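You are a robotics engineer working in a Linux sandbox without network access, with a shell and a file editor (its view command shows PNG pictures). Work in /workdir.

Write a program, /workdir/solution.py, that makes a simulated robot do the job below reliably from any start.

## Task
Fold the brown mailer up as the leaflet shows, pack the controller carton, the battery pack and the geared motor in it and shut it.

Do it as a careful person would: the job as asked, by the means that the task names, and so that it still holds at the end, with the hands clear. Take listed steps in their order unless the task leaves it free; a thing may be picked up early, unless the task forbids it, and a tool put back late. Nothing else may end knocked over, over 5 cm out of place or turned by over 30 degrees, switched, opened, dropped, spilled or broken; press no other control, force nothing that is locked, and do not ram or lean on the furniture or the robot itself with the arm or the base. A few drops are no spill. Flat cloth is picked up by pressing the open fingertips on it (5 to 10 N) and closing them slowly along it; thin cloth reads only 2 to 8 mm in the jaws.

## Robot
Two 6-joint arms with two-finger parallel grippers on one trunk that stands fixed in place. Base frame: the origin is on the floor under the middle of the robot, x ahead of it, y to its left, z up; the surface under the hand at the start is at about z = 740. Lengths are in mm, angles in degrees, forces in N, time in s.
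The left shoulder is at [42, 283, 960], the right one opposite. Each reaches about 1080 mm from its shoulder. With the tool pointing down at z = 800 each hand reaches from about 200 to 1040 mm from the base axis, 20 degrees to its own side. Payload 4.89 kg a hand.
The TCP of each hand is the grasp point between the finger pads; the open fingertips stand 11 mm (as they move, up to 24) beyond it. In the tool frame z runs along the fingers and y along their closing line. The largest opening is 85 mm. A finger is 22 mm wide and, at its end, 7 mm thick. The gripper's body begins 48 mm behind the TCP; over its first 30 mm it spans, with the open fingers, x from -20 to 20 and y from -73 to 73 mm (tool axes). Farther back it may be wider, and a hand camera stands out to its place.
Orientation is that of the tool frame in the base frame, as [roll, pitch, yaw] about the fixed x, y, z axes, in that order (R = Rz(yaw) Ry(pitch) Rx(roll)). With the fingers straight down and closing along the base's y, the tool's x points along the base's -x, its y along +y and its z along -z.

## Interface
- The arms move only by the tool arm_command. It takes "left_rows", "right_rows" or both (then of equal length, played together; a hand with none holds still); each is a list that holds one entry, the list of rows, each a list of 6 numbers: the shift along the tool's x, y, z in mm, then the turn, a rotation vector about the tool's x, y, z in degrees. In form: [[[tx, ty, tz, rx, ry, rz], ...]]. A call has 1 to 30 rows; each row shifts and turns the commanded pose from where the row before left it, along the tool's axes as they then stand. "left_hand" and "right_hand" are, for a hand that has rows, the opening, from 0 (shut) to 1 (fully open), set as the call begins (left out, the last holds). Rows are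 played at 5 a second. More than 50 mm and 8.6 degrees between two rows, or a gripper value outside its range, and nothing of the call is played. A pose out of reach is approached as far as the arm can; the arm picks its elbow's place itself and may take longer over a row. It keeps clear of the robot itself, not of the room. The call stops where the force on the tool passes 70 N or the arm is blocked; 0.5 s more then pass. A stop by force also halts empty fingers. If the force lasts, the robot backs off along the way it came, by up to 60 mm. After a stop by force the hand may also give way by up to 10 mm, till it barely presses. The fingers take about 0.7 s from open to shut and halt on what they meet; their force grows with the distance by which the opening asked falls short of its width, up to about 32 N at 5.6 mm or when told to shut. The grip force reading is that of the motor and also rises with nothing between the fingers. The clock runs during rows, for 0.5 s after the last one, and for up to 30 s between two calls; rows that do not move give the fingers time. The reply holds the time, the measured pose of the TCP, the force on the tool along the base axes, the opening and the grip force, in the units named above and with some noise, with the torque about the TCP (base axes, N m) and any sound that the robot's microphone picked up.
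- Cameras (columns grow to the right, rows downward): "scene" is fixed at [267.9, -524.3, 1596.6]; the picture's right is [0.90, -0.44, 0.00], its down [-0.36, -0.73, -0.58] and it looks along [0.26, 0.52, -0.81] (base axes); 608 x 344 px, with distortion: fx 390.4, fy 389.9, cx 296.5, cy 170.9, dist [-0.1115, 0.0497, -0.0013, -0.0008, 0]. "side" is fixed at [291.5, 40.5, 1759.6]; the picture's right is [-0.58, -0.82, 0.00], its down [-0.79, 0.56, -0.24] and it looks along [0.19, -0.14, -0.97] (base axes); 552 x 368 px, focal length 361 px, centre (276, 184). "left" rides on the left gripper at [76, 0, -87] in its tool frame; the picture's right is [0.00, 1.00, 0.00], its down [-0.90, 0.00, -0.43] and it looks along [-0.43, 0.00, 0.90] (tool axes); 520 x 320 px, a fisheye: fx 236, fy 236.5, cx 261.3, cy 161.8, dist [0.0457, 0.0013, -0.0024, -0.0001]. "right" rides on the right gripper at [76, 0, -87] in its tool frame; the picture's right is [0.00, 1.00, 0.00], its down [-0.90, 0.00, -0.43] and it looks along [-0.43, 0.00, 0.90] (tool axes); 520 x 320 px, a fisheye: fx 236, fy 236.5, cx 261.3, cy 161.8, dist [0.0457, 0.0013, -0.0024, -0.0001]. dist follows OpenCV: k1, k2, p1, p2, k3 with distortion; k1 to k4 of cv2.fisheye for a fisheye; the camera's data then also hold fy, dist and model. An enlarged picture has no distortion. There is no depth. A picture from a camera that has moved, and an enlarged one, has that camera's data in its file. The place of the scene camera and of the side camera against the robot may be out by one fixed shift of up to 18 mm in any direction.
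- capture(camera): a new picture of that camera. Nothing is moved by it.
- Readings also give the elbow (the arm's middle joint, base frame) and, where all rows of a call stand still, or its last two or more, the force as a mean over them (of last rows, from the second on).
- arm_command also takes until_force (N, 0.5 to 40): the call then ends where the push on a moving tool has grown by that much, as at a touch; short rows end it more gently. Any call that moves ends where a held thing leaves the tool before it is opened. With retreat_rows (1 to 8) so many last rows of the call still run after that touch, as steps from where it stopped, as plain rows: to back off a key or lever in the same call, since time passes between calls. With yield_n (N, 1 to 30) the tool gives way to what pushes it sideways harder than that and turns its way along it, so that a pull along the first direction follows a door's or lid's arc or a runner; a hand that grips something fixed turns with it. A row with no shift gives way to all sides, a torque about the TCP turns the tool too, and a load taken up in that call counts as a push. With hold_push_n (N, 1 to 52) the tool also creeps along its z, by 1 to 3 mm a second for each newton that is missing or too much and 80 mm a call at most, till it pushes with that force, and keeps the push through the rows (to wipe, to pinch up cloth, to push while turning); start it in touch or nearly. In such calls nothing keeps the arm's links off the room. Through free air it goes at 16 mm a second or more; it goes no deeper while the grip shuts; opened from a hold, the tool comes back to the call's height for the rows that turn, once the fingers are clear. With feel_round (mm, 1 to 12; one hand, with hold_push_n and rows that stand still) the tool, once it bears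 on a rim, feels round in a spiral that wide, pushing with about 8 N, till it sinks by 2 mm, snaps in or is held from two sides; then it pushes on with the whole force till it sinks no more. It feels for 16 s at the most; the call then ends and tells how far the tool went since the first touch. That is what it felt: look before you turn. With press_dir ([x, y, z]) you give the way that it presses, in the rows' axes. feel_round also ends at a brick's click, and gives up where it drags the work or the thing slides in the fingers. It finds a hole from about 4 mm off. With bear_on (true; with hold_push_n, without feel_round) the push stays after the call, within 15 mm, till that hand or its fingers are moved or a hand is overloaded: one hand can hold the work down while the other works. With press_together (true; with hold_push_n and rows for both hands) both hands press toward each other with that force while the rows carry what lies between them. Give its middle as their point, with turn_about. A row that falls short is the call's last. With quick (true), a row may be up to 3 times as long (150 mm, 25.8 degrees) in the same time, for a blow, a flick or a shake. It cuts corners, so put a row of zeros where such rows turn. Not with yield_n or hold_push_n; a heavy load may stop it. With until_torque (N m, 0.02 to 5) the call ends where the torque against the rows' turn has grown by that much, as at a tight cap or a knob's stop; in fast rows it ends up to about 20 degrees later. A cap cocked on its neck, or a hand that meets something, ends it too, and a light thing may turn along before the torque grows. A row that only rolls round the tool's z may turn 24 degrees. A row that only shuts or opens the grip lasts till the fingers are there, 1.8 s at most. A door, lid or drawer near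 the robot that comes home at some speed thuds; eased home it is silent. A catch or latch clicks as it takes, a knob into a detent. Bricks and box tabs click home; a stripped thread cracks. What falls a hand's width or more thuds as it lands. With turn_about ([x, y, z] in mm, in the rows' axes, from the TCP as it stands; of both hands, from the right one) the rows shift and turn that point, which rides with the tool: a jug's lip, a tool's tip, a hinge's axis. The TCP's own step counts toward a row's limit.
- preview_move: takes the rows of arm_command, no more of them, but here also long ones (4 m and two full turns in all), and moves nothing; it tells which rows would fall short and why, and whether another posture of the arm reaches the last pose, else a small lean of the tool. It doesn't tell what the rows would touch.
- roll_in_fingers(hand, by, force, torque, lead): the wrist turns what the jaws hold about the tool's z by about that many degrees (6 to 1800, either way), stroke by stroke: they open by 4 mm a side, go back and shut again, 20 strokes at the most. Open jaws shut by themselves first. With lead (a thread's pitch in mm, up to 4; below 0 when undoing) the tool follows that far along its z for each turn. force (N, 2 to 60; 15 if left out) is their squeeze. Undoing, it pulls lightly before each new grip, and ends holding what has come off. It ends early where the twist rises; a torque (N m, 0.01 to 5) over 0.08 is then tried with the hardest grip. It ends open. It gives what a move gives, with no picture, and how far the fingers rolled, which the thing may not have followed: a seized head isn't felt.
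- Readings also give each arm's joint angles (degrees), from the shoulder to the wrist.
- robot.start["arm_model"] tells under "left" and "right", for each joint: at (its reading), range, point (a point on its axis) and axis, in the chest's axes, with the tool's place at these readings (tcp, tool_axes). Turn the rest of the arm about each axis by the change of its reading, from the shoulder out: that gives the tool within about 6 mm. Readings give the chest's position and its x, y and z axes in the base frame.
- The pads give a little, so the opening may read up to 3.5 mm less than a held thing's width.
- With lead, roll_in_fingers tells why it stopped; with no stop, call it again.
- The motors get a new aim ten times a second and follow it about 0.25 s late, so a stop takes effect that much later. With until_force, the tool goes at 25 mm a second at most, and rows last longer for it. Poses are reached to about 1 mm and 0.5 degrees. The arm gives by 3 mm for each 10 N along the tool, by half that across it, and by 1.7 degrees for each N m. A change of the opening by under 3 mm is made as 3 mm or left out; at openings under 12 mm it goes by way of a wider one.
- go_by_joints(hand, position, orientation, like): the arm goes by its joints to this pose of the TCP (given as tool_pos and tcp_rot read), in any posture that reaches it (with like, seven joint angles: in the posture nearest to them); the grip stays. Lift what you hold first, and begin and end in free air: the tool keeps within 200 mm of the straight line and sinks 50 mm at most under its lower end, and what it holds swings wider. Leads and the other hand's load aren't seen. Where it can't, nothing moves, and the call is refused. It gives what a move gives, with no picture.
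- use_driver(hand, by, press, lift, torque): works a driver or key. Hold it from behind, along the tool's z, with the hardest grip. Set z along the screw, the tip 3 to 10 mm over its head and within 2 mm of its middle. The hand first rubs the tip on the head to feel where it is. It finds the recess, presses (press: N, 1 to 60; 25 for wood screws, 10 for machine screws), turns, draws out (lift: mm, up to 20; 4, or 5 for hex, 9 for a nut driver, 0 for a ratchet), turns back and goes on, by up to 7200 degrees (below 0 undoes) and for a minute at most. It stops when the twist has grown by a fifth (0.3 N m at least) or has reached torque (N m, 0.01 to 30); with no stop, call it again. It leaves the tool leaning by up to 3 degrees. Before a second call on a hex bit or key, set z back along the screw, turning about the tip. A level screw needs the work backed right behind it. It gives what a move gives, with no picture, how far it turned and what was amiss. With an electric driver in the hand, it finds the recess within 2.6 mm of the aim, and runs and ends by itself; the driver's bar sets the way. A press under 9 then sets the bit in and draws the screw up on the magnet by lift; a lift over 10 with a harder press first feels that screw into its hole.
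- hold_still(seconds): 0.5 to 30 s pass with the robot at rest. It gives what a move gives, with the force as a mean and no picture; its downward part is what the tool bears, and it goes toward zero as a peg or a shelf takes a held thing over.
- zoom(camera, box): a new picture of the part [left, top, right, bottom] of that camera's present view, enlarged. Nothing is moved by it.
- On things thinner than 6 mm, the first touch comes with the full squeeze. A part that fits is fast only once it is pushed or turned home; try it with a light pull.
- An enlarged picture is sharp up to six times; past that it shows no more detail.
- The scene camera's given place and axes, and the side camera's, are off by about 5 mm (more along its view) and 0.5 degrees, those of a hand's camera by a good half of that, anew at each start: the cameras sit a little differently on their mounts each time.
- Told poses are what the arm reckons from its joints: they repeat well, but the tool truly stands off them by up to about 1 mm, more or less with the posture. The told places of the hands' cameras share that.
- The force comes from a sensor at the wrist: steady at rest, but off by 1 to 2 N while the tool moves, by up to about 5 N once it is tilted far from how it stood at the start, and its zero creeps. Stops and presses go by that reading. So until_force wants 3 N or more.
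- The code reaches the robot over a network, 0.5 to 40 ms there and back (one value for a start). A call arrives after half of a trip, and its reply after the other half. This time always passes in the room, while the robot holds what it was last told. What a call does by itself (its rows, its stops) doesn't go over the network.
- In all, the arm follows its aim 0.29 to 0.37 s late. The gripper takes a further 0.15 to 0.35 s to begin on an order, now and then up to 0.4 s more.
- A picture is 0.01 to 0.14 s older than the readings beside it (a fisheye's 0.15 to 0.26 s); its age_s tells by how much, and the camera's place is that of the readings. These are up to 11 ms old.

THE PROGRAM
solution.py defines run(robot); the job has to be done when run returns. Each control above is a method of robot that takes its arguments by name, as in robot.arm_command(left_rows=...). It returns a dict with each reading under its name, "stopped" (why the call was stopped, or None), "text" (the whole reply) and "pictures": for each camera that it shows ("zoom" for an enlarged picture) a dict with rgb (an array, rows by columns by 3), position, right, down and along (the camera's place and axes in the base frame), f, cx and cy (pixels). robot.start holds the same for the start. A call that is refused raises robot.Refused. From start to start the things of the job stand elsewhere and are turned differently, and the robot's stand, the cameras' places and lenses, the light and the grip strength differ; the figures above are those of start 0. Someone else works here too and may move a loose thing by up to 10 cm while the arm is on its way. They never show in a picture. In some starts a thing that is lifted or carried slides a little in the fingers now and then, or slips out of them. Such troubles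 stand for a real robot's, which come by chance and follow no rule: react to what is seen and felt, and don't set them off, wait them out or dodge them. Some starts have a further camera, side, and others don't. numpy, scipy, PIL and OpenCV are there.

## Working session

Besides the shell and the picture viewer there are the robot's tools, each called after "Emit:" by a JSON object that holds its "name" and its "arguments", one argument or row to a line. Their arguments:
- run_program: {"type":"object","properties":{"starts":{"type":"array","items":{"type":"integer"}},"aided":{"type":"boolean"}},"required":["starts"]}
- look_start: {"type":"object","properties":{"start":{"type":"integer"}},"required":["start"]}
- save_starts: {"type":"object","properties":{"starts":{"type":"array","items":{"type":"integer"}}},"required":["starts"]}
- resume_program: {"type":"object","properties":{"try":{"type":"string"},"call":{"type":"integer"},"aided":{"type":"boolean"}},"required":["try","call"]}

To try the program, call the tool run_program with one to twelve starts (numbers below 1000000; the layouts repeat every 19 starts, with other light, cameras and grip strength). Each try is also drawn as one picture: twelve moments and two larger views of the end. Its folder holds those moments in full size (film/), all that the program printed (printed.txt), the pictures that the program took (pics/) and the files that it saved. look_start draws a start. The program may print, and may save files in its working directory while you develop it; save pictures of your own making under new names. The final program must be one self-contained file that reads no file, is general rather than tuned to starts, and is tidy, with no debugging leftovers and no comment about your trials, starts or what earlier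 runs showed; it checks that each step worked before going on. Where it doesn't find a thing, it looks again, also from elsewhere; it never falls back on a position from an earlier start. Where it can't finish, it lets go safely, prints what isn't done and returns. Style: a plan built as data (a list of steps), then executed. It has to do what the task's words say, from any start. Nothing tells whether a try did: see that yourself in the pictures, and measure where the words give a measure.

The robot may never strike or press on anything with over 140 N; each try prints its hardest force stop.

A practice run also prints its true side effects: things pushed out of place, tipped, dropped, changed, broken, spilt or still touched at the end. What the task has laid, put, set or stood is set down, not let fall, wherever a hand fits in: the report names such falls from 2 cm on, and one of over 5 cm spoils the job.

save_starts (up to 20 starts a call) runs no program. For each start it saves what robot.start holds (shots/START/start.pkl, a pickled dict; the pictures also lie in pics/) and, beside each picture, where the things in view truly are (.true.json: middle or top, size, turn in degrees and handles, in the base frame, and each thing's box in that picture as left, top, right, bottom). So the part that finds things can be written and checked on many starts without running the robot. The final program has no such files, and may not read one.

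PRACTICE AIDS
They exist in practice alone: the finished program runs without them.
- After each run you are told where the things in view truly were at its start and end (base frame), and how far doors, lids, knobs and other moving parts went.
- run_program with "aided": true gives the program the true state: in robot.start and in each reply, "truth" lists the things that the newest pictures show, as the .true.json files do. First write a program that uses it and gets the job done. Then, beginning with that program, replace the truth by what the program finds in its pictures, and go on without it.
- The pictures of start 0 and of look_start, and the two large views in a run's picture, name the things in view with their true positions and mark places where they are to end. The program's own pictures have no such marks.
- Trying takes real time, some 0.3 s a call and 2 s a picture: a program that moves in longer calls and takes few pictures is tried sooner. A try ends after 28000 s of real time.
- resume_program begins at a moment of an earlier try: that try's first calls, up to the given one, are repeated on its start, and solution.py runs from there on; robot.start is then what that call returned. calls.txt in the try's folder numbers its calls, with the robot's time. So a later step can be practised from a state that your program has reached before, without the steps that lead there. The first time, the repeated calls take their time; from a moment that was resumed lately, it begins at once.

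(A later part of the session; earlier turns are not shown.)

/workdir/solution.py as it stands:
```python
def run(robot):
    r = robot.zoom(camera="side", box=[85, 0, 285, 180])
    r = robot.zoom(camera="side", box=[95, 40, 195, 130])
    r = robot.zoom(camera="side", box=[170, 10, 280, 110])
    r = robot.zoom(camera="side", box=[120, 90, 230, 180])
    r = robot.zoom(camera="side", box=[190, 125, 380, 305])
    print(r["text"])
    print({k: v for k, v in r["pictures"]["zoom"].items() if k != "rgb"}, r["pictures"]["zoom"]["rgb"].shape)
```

View /workdir/pics/leaf.png

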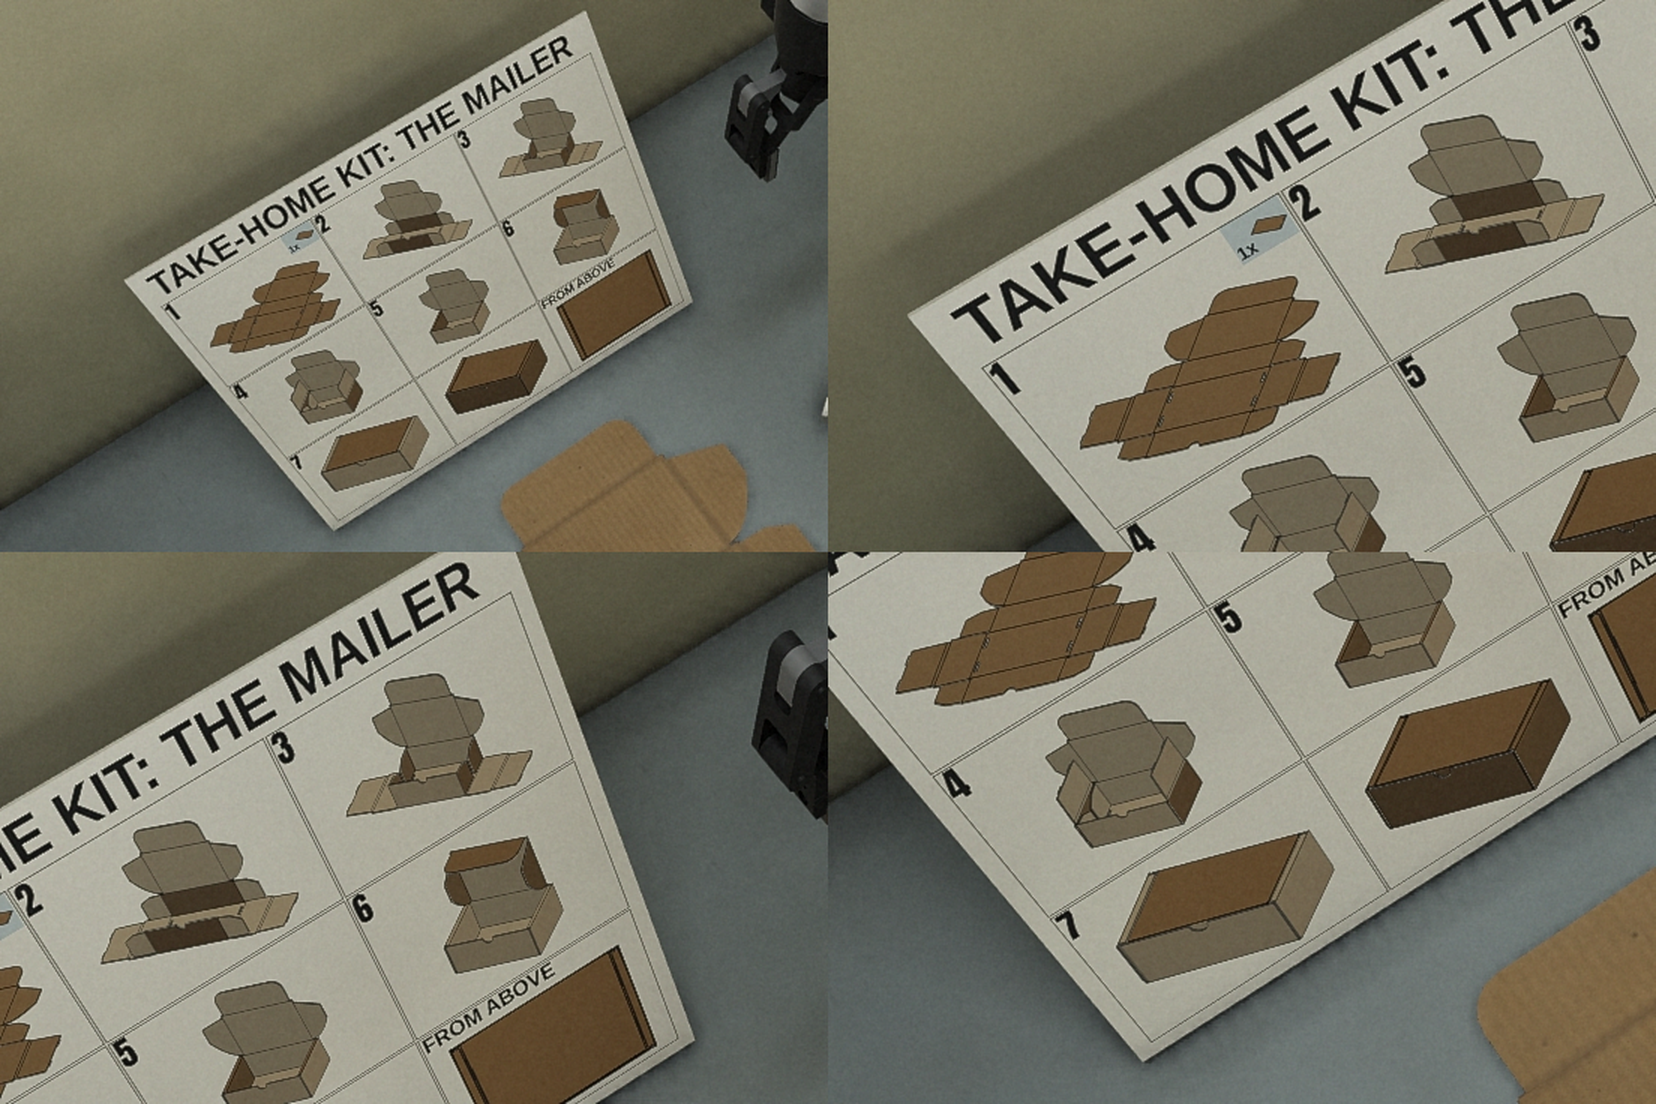

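View /workdir/pics/blank.png

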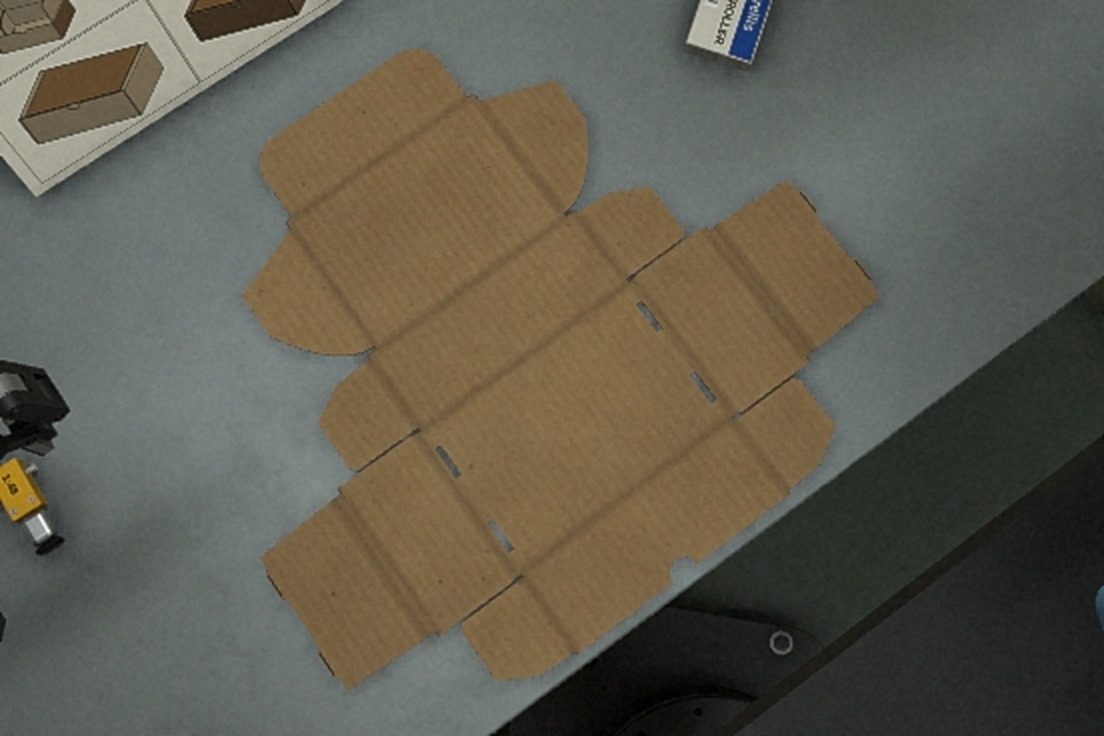

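```bash
cd /workdir; python3 -c "
from PIL import Image, ImageDraw
import pickle
for name,ss in (('a',range(1,10)),('b',range(10,19))):
    W=Image.new('RGB',(552*3,368*3))
    for i,s in enumerate(ss):
        d=pickle.load(open(f'shots/{s}/start.pkl','rb'))
        im=Image.fromarray(d['pictures']['side']['rgb']); ImageDraw.Draw(im).text((5,5),str(s),fill=(255,0,0))
        W.paste(im,((i%3)*552,(i//3)*368))
    W.save(f'pics/side_{name}.png')
"
```

```text
(no output)
```

View /workdir/pics/side_a.png

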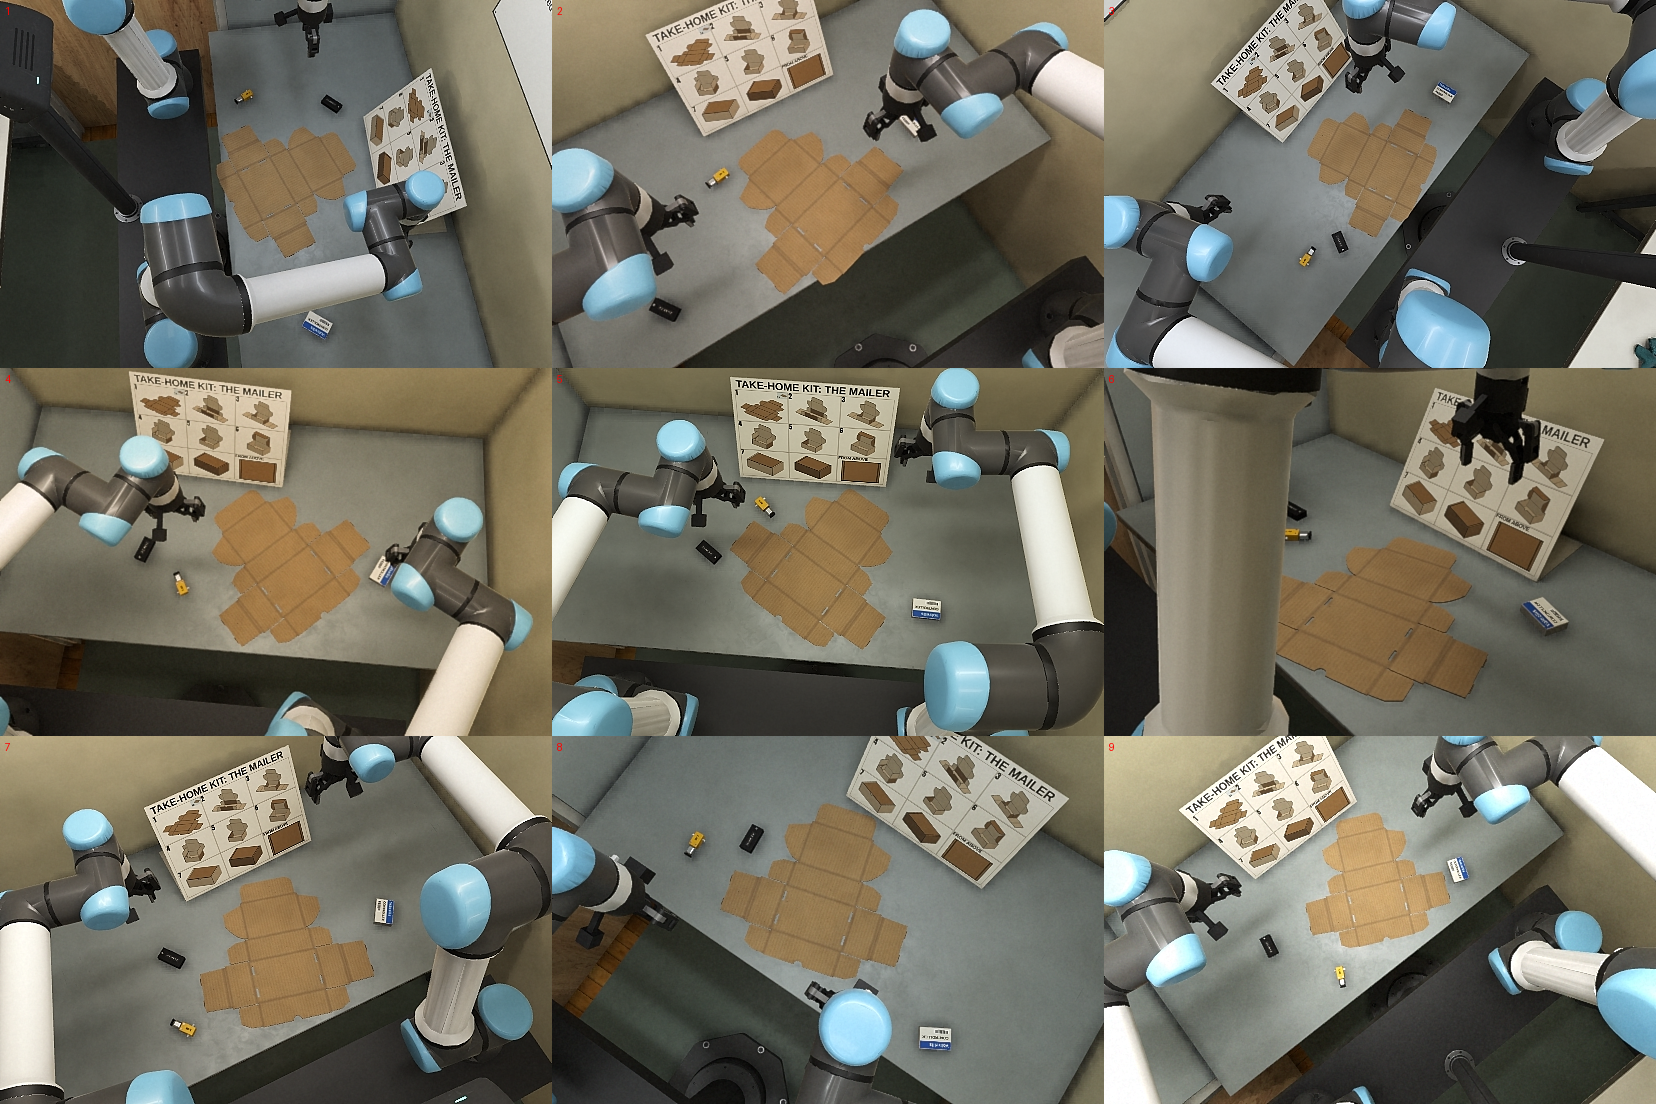

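View /workdir/pics/side_b.png

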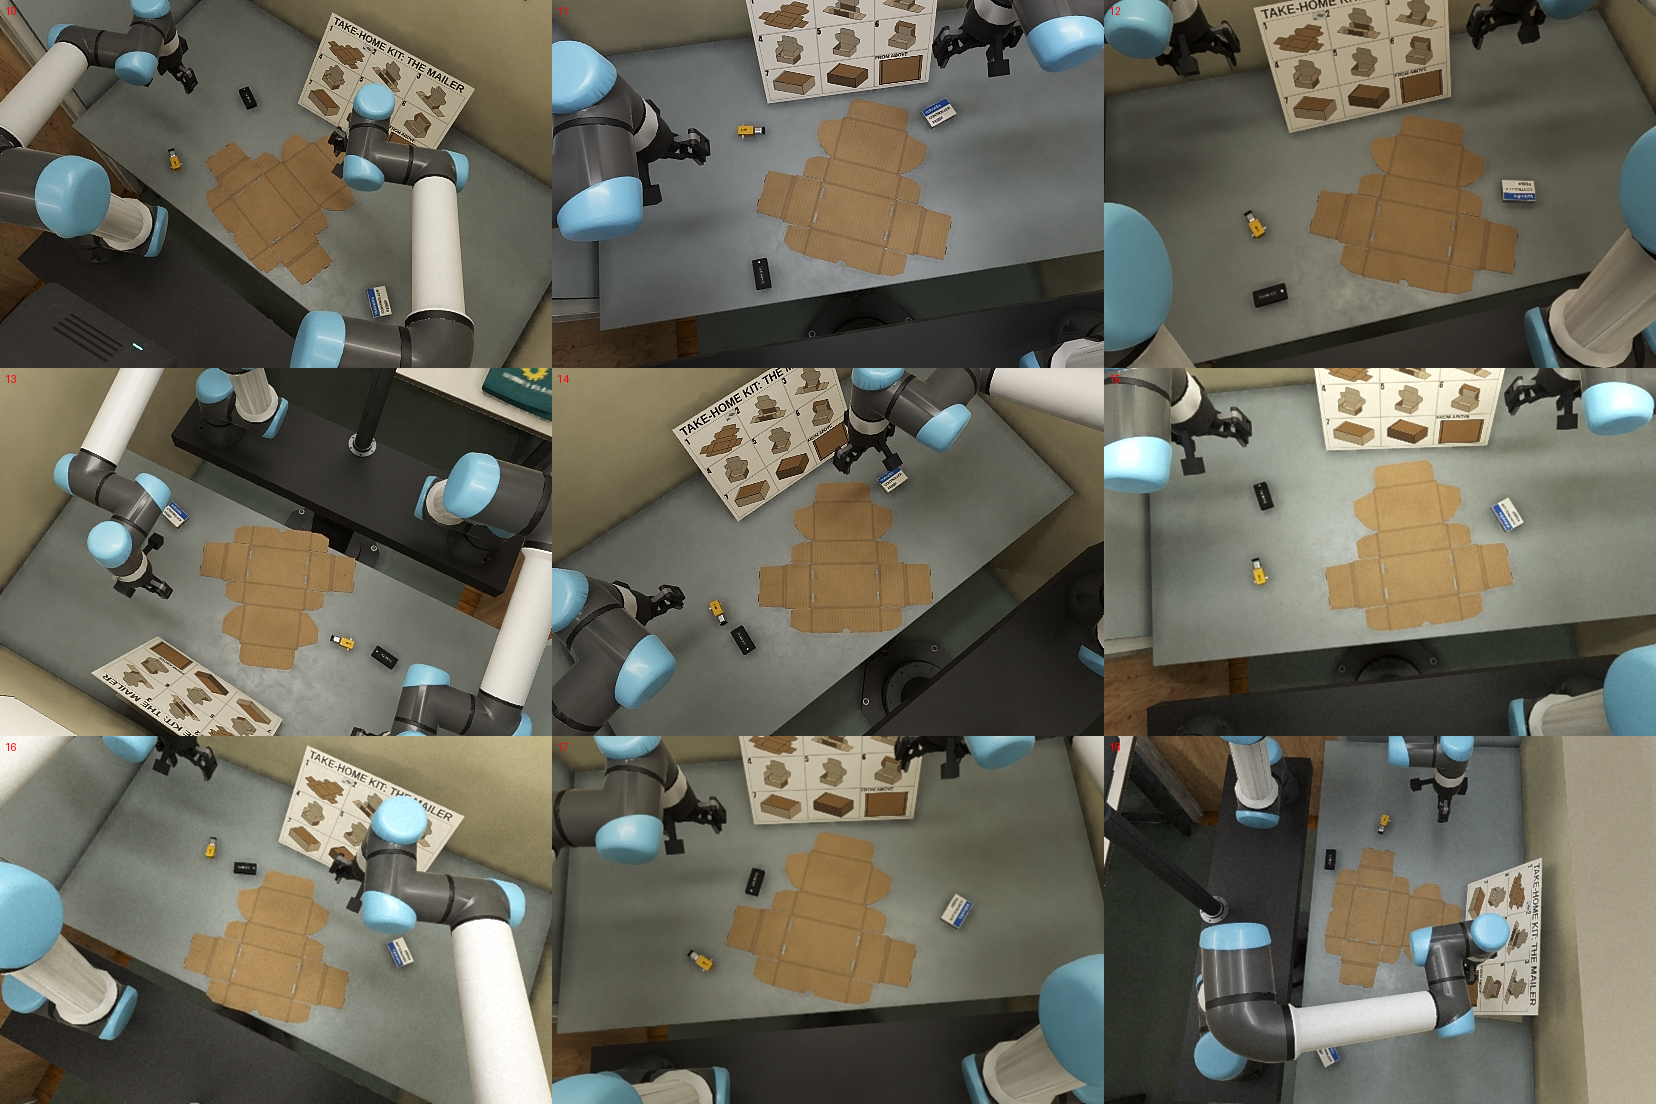

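```bash
mkdir -p /workdir/dev; cd /workdir/dev; cat > lib0.py <<'EOF'
import numpy as np, cv2, math, time, pickle
from scipy.spatial.transform import Rotation as Rot
np.set_printoptions(precision=1, suppress=True, linewidth=160)

def pose(p, R=None):
    T = np.eye(4); T[:3, 3] = p
    if R is not None: T[:3, :3] = R
    return T
def rot(axis, deg):
    a = np.asarray(axis, float)
    return Rot.from_rotvec(a / np.linalg.norm(a) * math.radians(deg)).as_matrix()
X, Y, Z = np.eye(3)
DOWN = np.diag([-1., 1., -1.])
def down(yaw=0): return rot(Z, yaw) @ DOWN
def inv(T): return pose(-T[:3, :3].T @ T[:3, 3], T[:3, :3].T)
def step(A, B):
    D = inv(A) @ B
    return np.r_[D[:3, 3], np.degrees(Rot.from_matrix(D[:3, :3]).as_rotvec())]
def blend(A, B, s):
    r = Rot.from_matrix(A[:3, :3].T @ B[:3, :3]).as_rotvec()
    return pose(A[:3, 3] * (1 - s) + B[:3, 3] * s, A[:3, :3] @ Rot.from_rotvec(r * s).as_matrix())
def densify(A, targets, mm, deg):
    out = []
    for B in targets:
        d = step(A, B)
        n = max(1, math.ceil(max(np.linalg.norm(d[:3]) / mm, np.linalg.norm(d[3:]) / deg)))
        out += [blend(A, B, (i + 1) / n) for i in range(n)]
        A = B
    return out

class Rig:
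    def __init__(s, robot):
        s.robot = robot; s.r = robot.start
        s.cmd = {h: s.tcp(h) for h in ("left", "right")}
    def tcp(s, h):
        return pose(s.r[h + "_tool_pos"], Rot.from_euler("xyz", s.r[h + "_tcp_rot"], degrees=True).as_matrix())
    def force(s, h): return np.array(s.r[h + "_force"])
    def move(s, left=None, right=None, mm=40, deg=8, grip=None, sync=True, **kw):
        paths = {}
        for h, t in (("left", left), ("right", right)):
            if t is not None:
                if sync: s.cmd[h] = s.tcp(h)
                paths[h] = densify(s.cmd[h], t if isinstance(t, list) else [t], mm, deg)
        n = max(map(len, paths.values()))
        for h in paths: paths[h] += [paths[h][-1]] * (n - len(paths[h]))
        for i in range(0, n, 30):
            a = dict(kw)
            for h, p in paths.items():
                rows = []
                for B in p[i:i + 30]:
                    rows.append([float(v) for v in step(s.cmd[h], B)]); s.cmd[h] = B
                a[h + "_rows"] = [rows]
                if grip is not None:
                    g = grip.get(h) if isinstance(grip, dict) else grip
                    if g is not None: a[h + "_hand"] = float(np.clip(g / 85, 0, 1))
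            s.r = s.robot.arm_command(**a)
            if s.r["stopped"]:
                print("   stopped:", s.r["stopped"])
                for h in paths: s.cmd[h] = s.tcp(h)
                break
        return s.r
    def show(s, tag="", M=np.eye(4)):
        o = f"{tag} t={s.r['time']}"
        for h in ("left", "right"):
            o += f" | {h[0]} {(inv(M) @ s.tcp(h))[:3,3]} err {(s.tcp(h)-s.cmd[h])[:3,3]} F {M[:3,:3].T @ s.force(h)} w {s.r[h+'_gripper_width']}"
        print(o)
def truth(r): return {t["name"].replace("brown mailer ", ""): t for t in r.get("truth", [])}
def angles(r): return {n: t["now"] for n, t in truth(r).items() if "now" in t}
EOF
cat > e1.py <<'EOF'
def run(robot):
    g = Rig(robot)
    print(type(robot.start["truth"]), str(robot.start["truth"])[:300])
    t0=time.time()
    tilt = rot(Y, 25.5) @ DOWN
    g.move(left=pose([450, 400, 1030], down()), right=pose([450 + 105, -74, 960], tilt))
    print(g.r["text"]); print(g.r.keys(), g.r["pictures"].keys()); print(time.time()-t0)
    g.show()
    r = robot.capture(camera="right"); print(r["text"], r.keys())
    print({k: v for k, v in r["pictures"]["right"].items() if k != "rgb"})
    for box in ([100,0,270,105],[250,0,420,105],[100,90,270,195],[250,90,420,195],[170,170,350,280]):
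        r = robot.zoom(camera="right", box=box); print(r["text"])
        print({k: v for k, v in r["pictures"]["zoom"].items() if k != "rgb"})
    print(time.time()-t0)
EOF
cat lib0.py e1.py > ../solution.py
```

```text
(no output)
```

Emit:
{"name": "run_program", "arguments": {
  "starts": [0],
  "aided": true
}}

```text
start 0: the program ran to its end; ended at 2 s after 7 calls; force stops 0; side effects: none; picture: runs/003_start0/film.png
truly, at the start (base frame, mm): brown mailer middle [381.0, -74.0, 741.0], turned -90.0 degrees; controller carton middle [560.0, -345.0, 749.0], turned 126.0 degrees; brown mailer inside top [385.0, -74.0, 743.0], turned -90.0 degrees; battery pack middle [342.0, 295.0, 749.0], turned -75.0 degrees; geared motor middle [551.0, 264.0, 749.0], turned 178.0 degrees; brown mailer left inner wall middle [380.0, 124.0, 741.0], turned to 0.0 degrees (shut 90.0, open 0.0); brown mailer left back ear middle [471.0, 43.0, 741.0], turned to 0.0 degrees (shut 90.0, open 0.0); brown mailer left wall top middle [380.0, 88.0, 741.0], turned to 0.0 degrees (shut 90.0, open 0.0); brown mailer left lid wing middle [562.0, 34.0, 741.0], turned to 0.0 degrees (shut 90.0, open 0.0); brown mailer left outer wall middle [380.0, 52.0, 741.0], turned to -0.0 degrees (shut 90.0, open 0.0); brown mailer right lid wing middle [564.0, -178.0, 741.0], turned to 0.0 degrees (shut 90.0, open 0.0); leaflet middle [833.0, -64.0, 873.0], turned -90.0 degrees; brown mailer right back ear middle [472.0, -189.0, 741.0], turned to 0.0 degrees (shut 90.0, open 0.0); brown mailer left front ear middle [290.0, 42.0, 741.0], turned to -0.0 degrees (shut 90.0, open 0.0); brown mailer tuck flap middle [649.0, -72.0, 741.0], turned to -0.0 degrees (shut 90.0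, open 0.0); brown mailer back wall middle [473.0, -73.0, 741.0], turned to -0.0 degrees (shut 90.0, open 0.0)
truly, at the end (base frame, mm): brown mailer middle [381.0, -74.0, 741.0], turned -90.0 degrees; controller carton middle [560.0, -345.0, 749.0], turned 126.0 degrees; brown mailer inside top [385.0, -74.0, 743.0], turned -90.0 degrees; battery pack middle [342.0, 295.0, 749.0], turned -75.0 degrees; geared motor middle [551.0, 264.0, 749.0], turned 178.0 degrees; brown mailer lid middle [563.0, -72.0, 741.0], turned to -0.0 degrees (shut 90.0, open 0.0); brown mailer back wall middle [473.0, -73.0, 741.0], turned to -0.0 degrees (shut 90.0, open 0.0); brown mailer tuck flap middle [649.0, -72.0, 741.0], turned to -0.0 degrees (shut 90.0, open 0.0); brown mailer right lid wing middle [564.0, -178.0, 741.0], turned to 0.0 degrees (shut 90.0, open 0.0); brown mailer left lid wing middle [562.0, 34.0, 741.0], turned to 0.0 degrees (shut 90.0, open 0.0); brown mailer right back ear middle [472.0, -189.0, 741.0], turned to 0.0 degrees (shut 90.0, open 0.0); brown mailer left back ear middle [471.0, 43.0, 741.0], turned to 0.0 degrees (shut 90.0, open 0.0); leaflet middle [833.0, -64.0, 873.0], turned -90.0 degrees; brown mailer right outer wall middle [382.0, -200.0, 741.0], turned to -0.0 degrees (shut 90.0, open 0.0); brown mailer left outer wall middle [380.0, 52.0, 741.0], turned to -0.0 degrees (shut 90.0, open 0.0); brown mailer right wall top middle [382.0, -235.0, 741.0], turned to 0.0 degrees (shut 90.0, open 0.0)
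truly, parts that move: brown mailer left inner wall turns from 90 (shut) to 0 (open) degrees: 0 at the start, 0 to 0 on the way, 0 at the end; brown mailer left back ear turns from 90 (shut) to 0 (open) degrees: 0 at the start, 0 to 0 on the way, 0 at the end; brown mailer left wall top turns from 90 (shut) to 0 (open) degrees: 0 at the start, 0 to 0 on the way, 0 at the end; brown mailer left lid wing turns from 90 (shut) to 0 (open) degrees: 0 at the start, 0 to 0 on the way, 0 at the end; brown mailer left outer wall turns from 90 (shut) to 0 (open) degrees: -0 at the start, -0 to -0 on the way, -0 at the end; brown mailer right lid wing turns from 90 (shut) to 0 (open) degrees: 0 at the start, 0 to 0 on the way, 0 at the end; brown mailer right back ear turns from 90 (shut) to 0 (open) degrees: 0 at the start, 0 to 0 on the way, 0 at the end; brown mailer left front ear turns from 90 (shut) to 0 (open) degrees: -0 at the start, -0 to -0 on the way, -0 at the end
bow: [258.0, -344.1, 1327.9]
left joints allow a turn about the tool's z of: [150.0, -190.0]
right joints allow a turn about the tool's z of: [150.0, -190.0]
chest position: [-0.0, -0.1, 960.2]
chest axes: [[1.0, 0.0, -0.0001], [0.0, 1.0, 0.0], [0.0001, 0.0, 1.0]]
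dict_keys(['stopped', 'text', 'time', 'left_tool_pos', 'left_tcp_rot', 'left_force', 'left_ft_torque', 'left_gripper_width', 'left_grip_force', 'left_joint angles', 'left_elbow', 'right_tool_pos', 'right_tcp_rot', 'right_force', 'right_ft_torque', 'right_gripper_width', 'right_grip_force', 'right_joint angles', 'right_elbow', "left joints allow a turn about the tool's z of", "right joints allow a turn about the tool's z of", 'chest position', 'chest axes', 'truth', 'pictures']) dict_keys([])
1.2566795349121094
 t=2.2 | l [ 449.5  399.6 1029.7] err [-0.5 -0.4 -0.3] F [ 0.6 -0.2 -0.1] w 85.1 | r [555.2 -73.8 960.2] err [0.2 0.2 0.2] F [ 0.1 -1.  -0.2] w 85.1
taken dict_keys(['stopped', 'text', 'taken', 'truth', 'pictures'])
{'position': array([ 524.3,  -72. , 1069.6]), 'right': array([-0.,  1., -0.]), 'down': array([ 1.,  0., -0.]), 'along': array([-0., -0., -1.]), 'f': 236.0, 'cx': 261.3, 'cy': 161.8, 'fy': 236.5, 'dist': array([ 0.,  0., -0., -0.]), 'model': 'fisheye', 'age_s': 0.175}
2.22 times; it has an f, cx and cy of its own
{'position': array([ 524.4,  -72. , 1069.6]), 'right': array([-0.,  1., -0.]), 'down': array([ 1.,  0., -0.]), 'along': array([-0., -0., -1.]), 'f': 524.3, 'cx': 497.5, 'cy': 573.0, 'age_s': 0.185}
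2.24 times; it has an f, cx and cy of its own
{'position': array([ 524.4,  -71.9, 1069.6]), 'right': array([-0.,  1., -0.]), 'down': array([ 1.,  0., -0.]), 'along': array([-0., -0., -1.]), 'f': 528.5, 'cx': 29.3, 'cy': 574.0, 'age_s': 0.181}
2.57 times; it has an f, cx and cy of its own
{'position': array([ 524.4,  -72. , 1069.6]), 'right': array([-0.,  1., -0.]), 'down': array([ 1.,  0., -0.]), 'along': array([-0., -0., -1.]), 'f': 607.3, 'cx': 496.8, 'cy': 320.3, 'age_s': 0.158}
2.59 times; it has an f, cx and cy of its own
{'position': array([ 524.4,  -72. , 1069.6]), 'right': array([-0.,  1., -0.]), 'down': array([ 1.,  0., -0.]), 'along': array([-0., -0., -1.]), 'f': 611.8, 'cx': 30.0, 'cy': 320.6, 'age_s': 0.178}
2.56 times; it has an f, cx and cy of its own
{'position': array([ 524.4,  -72. , 1069.6]), 'right': array([-0.,  1., -0.]), 'down': array([ 1.,  0., -0.]), 'along': array([-0., -0., -1.]), 'f': 603.2, 'cx': 264.0, 'cy': 78.6, 'age_s': 0.164}
4.738038778305054
```

```bash
cd /workdir; ls runs; ls runs/*/pics | tail -20
```

```text
002_start0
003_start0
000_left.json
000_left.png
000_right.json
000_right.png
000_scene.json
000_scene.png
000_side.json
000_side.png
002_right.json
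002_right.png
003_zoom.json
003_zoom.png
004_zoom.json
004_zoom.png
005_zoom.json
005_zoom.png
006_zoom.json
006_zoom.png
007_zoom.json
007_zoom.png
```

```bash
cd /workdir; head -c 1500 runs/003_start0/printed.txt; cat runs/003_start0/pics/003_zoom.json; cat > dev/ortho.py <<'EOF'
import numpy as np, cv2, json
def load(path):
    d=json.load(open(path+'.json')); d={k:(np.array(v) if isinstance(v,list) else v) for k,v in d.items()}
    d['rgb']=cv2.imread(path+'.png')[:,:,::-1].copy(); return d
def project(c,P):
    d=np.asarray(P,float)-c['position']; x,y,z=d@c['right'],d@c['down'],d@c['along']
    m=c.get('model'); 
    if m=='fisheye':
        r=np.hypot(x,y); th=np.arctan2(r,z); k=c['dist']; t2=th*th
        s=th*(1+t2*(k[0]+t2*(k[1]+t2*(k[2]+t2*k[3]))))/np.maximum(r,1e-9); x,y=x*s,y*s
    else:
        x,y=x/z,y/z
        if m=='radial':
            k1,k2,p1,p2,k3=c['dist']; r2=x*x+y*y; s=1+r2*(k1+r2*(k2+r2*k3))
            x,y=x*s+2*p1*x*y+p2*(r2+2*x*x), y*s+p1*(r2+2*y*y)+2*p2*x*y
    return np.stack([c['f']*x+c['cx'],c.get('fy',c['f'])*y+c['cy']],-1)
EOF
python3 -c "
import sys; sys.path.insert(0,'dev')
from ortho import *
S=3
xs=np.arange(310,-140,-1/S); ys=np.arange(245,-245,-1/S)
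YY,XX=np.meshgrid(ys,xs); a=np.radians(0.45)
P=np.stack([381+XX*np.cos(a)-YY*np.sin(a),-73.6+XX*np.sin(a)+YY*np.cos(a),743+0*XX],-1)
out=np.zeros(XX.shape+(3,),np.uint8)
for n in ['002_right','007_zoom','003_zoom','004_zoom','005_zoom','006_zoom']:
    c=load('runs/003_start0/pics/'+n); uv=(project(c,P)-0.5).astype(np.float32)
    im=cv2.remap(c['rgb'],uv[...,0],uv[...,1],cv2.INTER_CUBIC); h,w=c['rgb'].shape[:2]
    ok=(uv[...,0]>2)&(uv[...,0]<w-3)&(uv[...,1]>2)&(uv[...,1]<h-3); out[ok]=im[ok]
for x in range(-100,301,50):
    cv2.putText(out,str(x),(2,(310-x)*S+4),0,0.5,(255,255,0),1)
    for y in range(-200,201,50): cv2.drawMarker(out,((245-y)*S,(310-x)*S),(255,0,0),0,8,1)
for y in range(-200,201,50): cv2.putText(out,str(y),((245-y)*S-10,14),0,0.5,(255,255,0),1)
cv2.imwrite('pics/ortho.png',out[:,:,::-1])
"
```

```text
<class 'list'> [{'name': 'brown mailer', 'centre': [381.0, -74.0, 741.0], 'size': [186.0, 118.0, 3.0], 'yaw': -90.0, 'tilt': 0, 'foot_top_z': [740.0, 743.0]}, {'name': 'controller carton', 'centre': [560.0, -345.0, 749.0], 'size': [74.0, 50.0, 18.0], 'yaw': 126.0, 'tilt': 0, 'foot_top_z': [740.0, 758.0]}, {'name':
time: 2.2
left_tool_pos: [449.5, 399.6, 1029.7]
left_tcp_rot: [-180.0, 0.0, -180.0]
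left_force: [0.6, -0.2, -0.1]
left_ft_torque: [0.03, 0.08, 0.0]
left_gripper_width: 85.1
left_grip_force: 0.1
left_joint angles: [-17.1, -15.5, 0.0, 119.9, 104.5, 90.0, -17.0]
left_elbow: [-45.8, 380.1, 1370.0]
right_tool_pos: [555.2, -73.8, 960.2]
right_tcp_rot: [-179.7, -25.6, -179.9]
right_force: [0.1, -1.0, -0.2]
right_ft_torque: [0.11, 0.03, -0.06]
right_gripper_width: 85.1
right_grip_force: 0.1
right_joint angles: [19.0, 29.9, 0.0, 76.1, 81.5, 82.3, 17.1]
right_elbow: [258.0, -344.1, 1327.9]
left joints allow a turn about the tool's z of: [150.0, -190.0]
right joints allow a turn about the tool's z of: [150.0, -190.0]
chest position: [-0.0, -0.1, 960.2]
chest axes: [[1.0, 0.0, -0.0001], [0.0, 1.0, 0.0], [0.0001, 0.0, 1.0]]
dict_keys(['stopped', 'text', 'time', 'left_tool_pos', 'left_tcp_rot', 'left_force', 'left_ft_torque', 'left_gripper_width', 'left_grip_force', 'left_joint angles', 'left_elbow', 'right_tool_pos', 'right_tcp_rot', 'right_force', 'right_ft_torque', 'right_gripper_width', 'right_grip_force', 'right_joint angles', 'right_elbow', "left joints allow a turn about t{"position": [524.4, -72.0, 1069.6], "right": [-0.0036, 1.0, -0.0064], "down": [1.0, 0.0036, -0.0014], "along": [-0.0014, -0.0064, -1.0], "f": 524.3, "cx": 497.5, "cy": 573.0, "age_s": 0.185}
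```

View /workdir/pics/ortho.png

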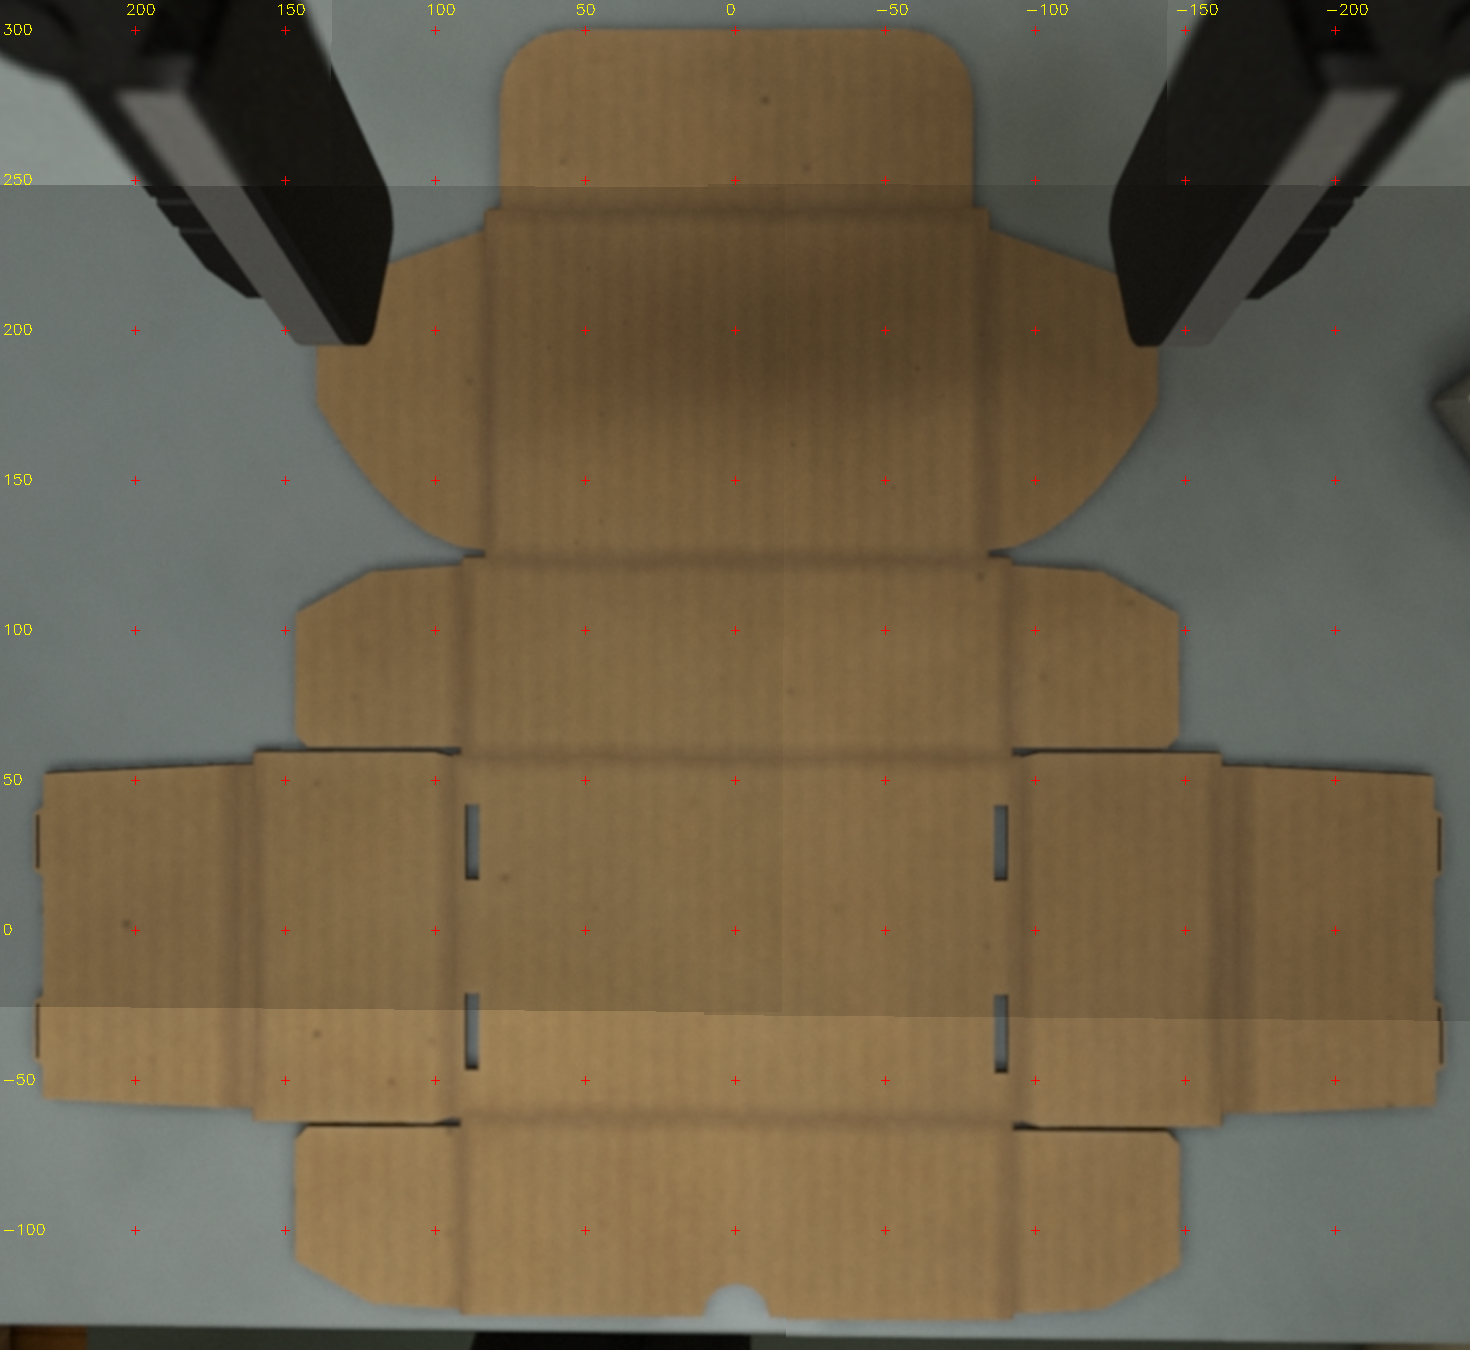

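```bash
cd /workdir; python3 -c "
import json,glob,numpy as np,collections
acc=collections.defaultdict(list)
for s in range(19):
    T={}
    for f in glob.glob(f'shots/{s}/pics/*.true.json'):
        for t in json.load(open(f))['things']: T[t['name'].replace('brown mailer ','')]=t
    m=T['brown mailer']; a=np.radians(m['yaw']+90); R=np.array([[np.cos(a),-np.sin(a),0],[np.sin(a),np.cos(a),0],[0,0,1]])
    for n,t in T.items():
        if 'now' in t:
            sg=np.array([1,-1 if 'right' in n else 1,1]); k=n.replace('left ','').replace('right ','')
            f=lambda p: R.T@(np.array(p)-m['centre'])*sg
            acc[k].append(np.r_[f(t['pivot']),f(t['centre']),f(t.get('handles',[t['centre']])[0])])
    if 'leaflet' in T: print(s,'leaflet in mailer frame',(R.T@(np.array(T['leaflet']['centre'])-m['centre'])).round(), T['leaflet']['yaw']-m['yaw'],end=' ')
    print([tuple((R.T@(np.array(T[n]['centre'])-m['centre']))[:2].round().astype(int).tolist()) for n in ['controller carton','battery pack','geared motor']])
np.set_printoptions(precision=1,suppress=True,linewidth=150)
for k,v in acc.items(): print(k,len(v),np.mean(v,0))
"
```

```text
0 leaflet in mailer frame [452.  10. 132.] 0.0 [(179, -271), (-39, 369), (170, 338)]
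1 leaflet in mailer frame [ 419. -156.  132.] -22.0 [(-63, -443), (337, 166), (82, 328)]
[(24, -354), (124, 452), (292, 144)]
3 leaflet in mailer frame [ 440. -150.  132.] -11.0 [(-50, -340), (50, 293), (125, 379)]
[(-130, -204), (332, 281), (190, 259)]
[(132, -302), (-92, 267), (104, 223)]
6 leaflet in mailer frame [436. -73. 132.] -16.0 [(186, -287), (258, 346), (177, 273)]
7 leaflet in mailer frame [430.  61. 132.] 17.0 [(119, -308), (111, 297), (-82, 293)]
[(-187, -363), (145, 212), (86, 346)]
[(47, -275), (-59, 368), (-205, 165)]
10 leaflet in mailer frame [437.  45. 132.] 18.0 [(80, -383), (170, 321), (-123, 284)]
11 leaflet in mailer frame [394. 123. 132.] 23.0 [(302, -149), (-189, 172), (141, 297)]
12 leaflet in mailer frame [366. 196. 132.] 26.0 [(138, -222), (-203, 272), (-59, 353)]
13 leaflet in mailer frame [ 424. -168.  132.] -26.0 [(-127, -335), (232, 328), (202, 206)]
14 leaflet in mailer frame [385. 182. 132.] 36.0 [(299, -141), (-139, 265), (-70, 330)]
15 leaflet in mailer frame [431. -28. 132.] -6.0 [(123, -242), (256, 364), (66, 394)]
16 leaflet in mailer frame [ 436. -163.  132.] -14.0 [(140, -353), (281, 139), (323, 257)]
17 leaflet in mailer frame [422.  71. 132.] 16.0 [(159, -308), (118, 200), (-105, 276)]
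18 leaflet in mailer frame [410. -56. 132.] 2.0 [(-52, -435), (-151, 167), (3, 318)]
inner wall 23 [  0.  165.    0.   -0.  197.1   0.   -0.  221.3   0. ]
back ear 28 [ 92.3  89.9   0.   90.3 116.2   0.   86.2 136.8   0. ]
wall top 24 [  0.1 158.3   0.    0.2 161.8   0.    0.2 161.8   0. ]
lid wing 33 [179.8  81.9   0.  182.1 106.    0.  193.9 129.9   0. ]
outer wall 20 [  0.1  93.2   0.    0.1 126.    0.    0.1 126.    0. ]
front ear 13 [-92.2  90.1   0.  -90.1 116.2   0.  -86.1 137.1   0. ]
tuck flap 17 [238.6   0.    0.  267.6   0.1   0.  288.7   0.2   0. ]
back wall 17 [58.9  0.1  0.  91.5  0.2  0.  91.5  0.2  0. ]
lid 16 [123.9   0.2   0.  181.6   0.1   0.  181.6   0.1   0. ]
front wall 4 [-59.   -0.1   0.  -91.2   0.2   0.  -91.2   0.2   0. ]
```

```bash
cd /workdir/dev; cat >> lib0.py <<'EOF'
def true_frame(r):
    T = truth(r); m = T["brown mailer"]; yaw = m["yaw"] + 90
    return pose([m["centre"][0], m["centre"][1], 740], rot(Z, yaw))
def tip_len(w): return 11 + math.sqrt(57.5 ** 2 - (37 - (85.4 - w) / 2) ** 2) - 44
def at(M, p, R, off=(0, 0, 24.2)):
    """TCP pose that puts the tool point `off` at p (mailer frame)."""
    return M @ pose(np.asarray(p, float) - R @ np.asarray(off, float), R)
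EOF
cat > e2.py <<'EOF'
def run(robot):
    g = Rig(robot); M = true_frame(robot.start)
    RH = rot(X, -35) @ down(90)
    RP = down(0)
    hp = np.array([30, 55, 3.])
    g.move(left=at(M, hp + [0, 0, 60], RH, (-11,0,24.2)), right=at(M, [-135, -40, 60], RP, (-11, 0, 24.2)), grip=0); g.show("above", M)
    g.move(left=at(M, hp + [0, 0, 12], RH, (-11,0,24.2)), right=at(M, [-135, -40, 8], RP, (-11, 0, 24.2))); g.show("near", M)
    g.move(left=at(M, hp + [0, 0, -15], RH, (-11,0,24.2)), mm=3, until_force=15); g.show("hold", M)
    g.move(right=at(M, [-135, -40, -5], RP, (-11, 0, 24.2)), mm=1.5, until_force=3); g.show("table", M)
    g.r = robot.hold_still(seconds=0.5); g.show("still", M)
    print(angles(g.r))
    for c in ("right", "left", "side"):
        r = robot.capture(camera=c); print(angles(r))
EOF
cat lib0.py e2.py > ../solution.py
```

```text
(no output)
```

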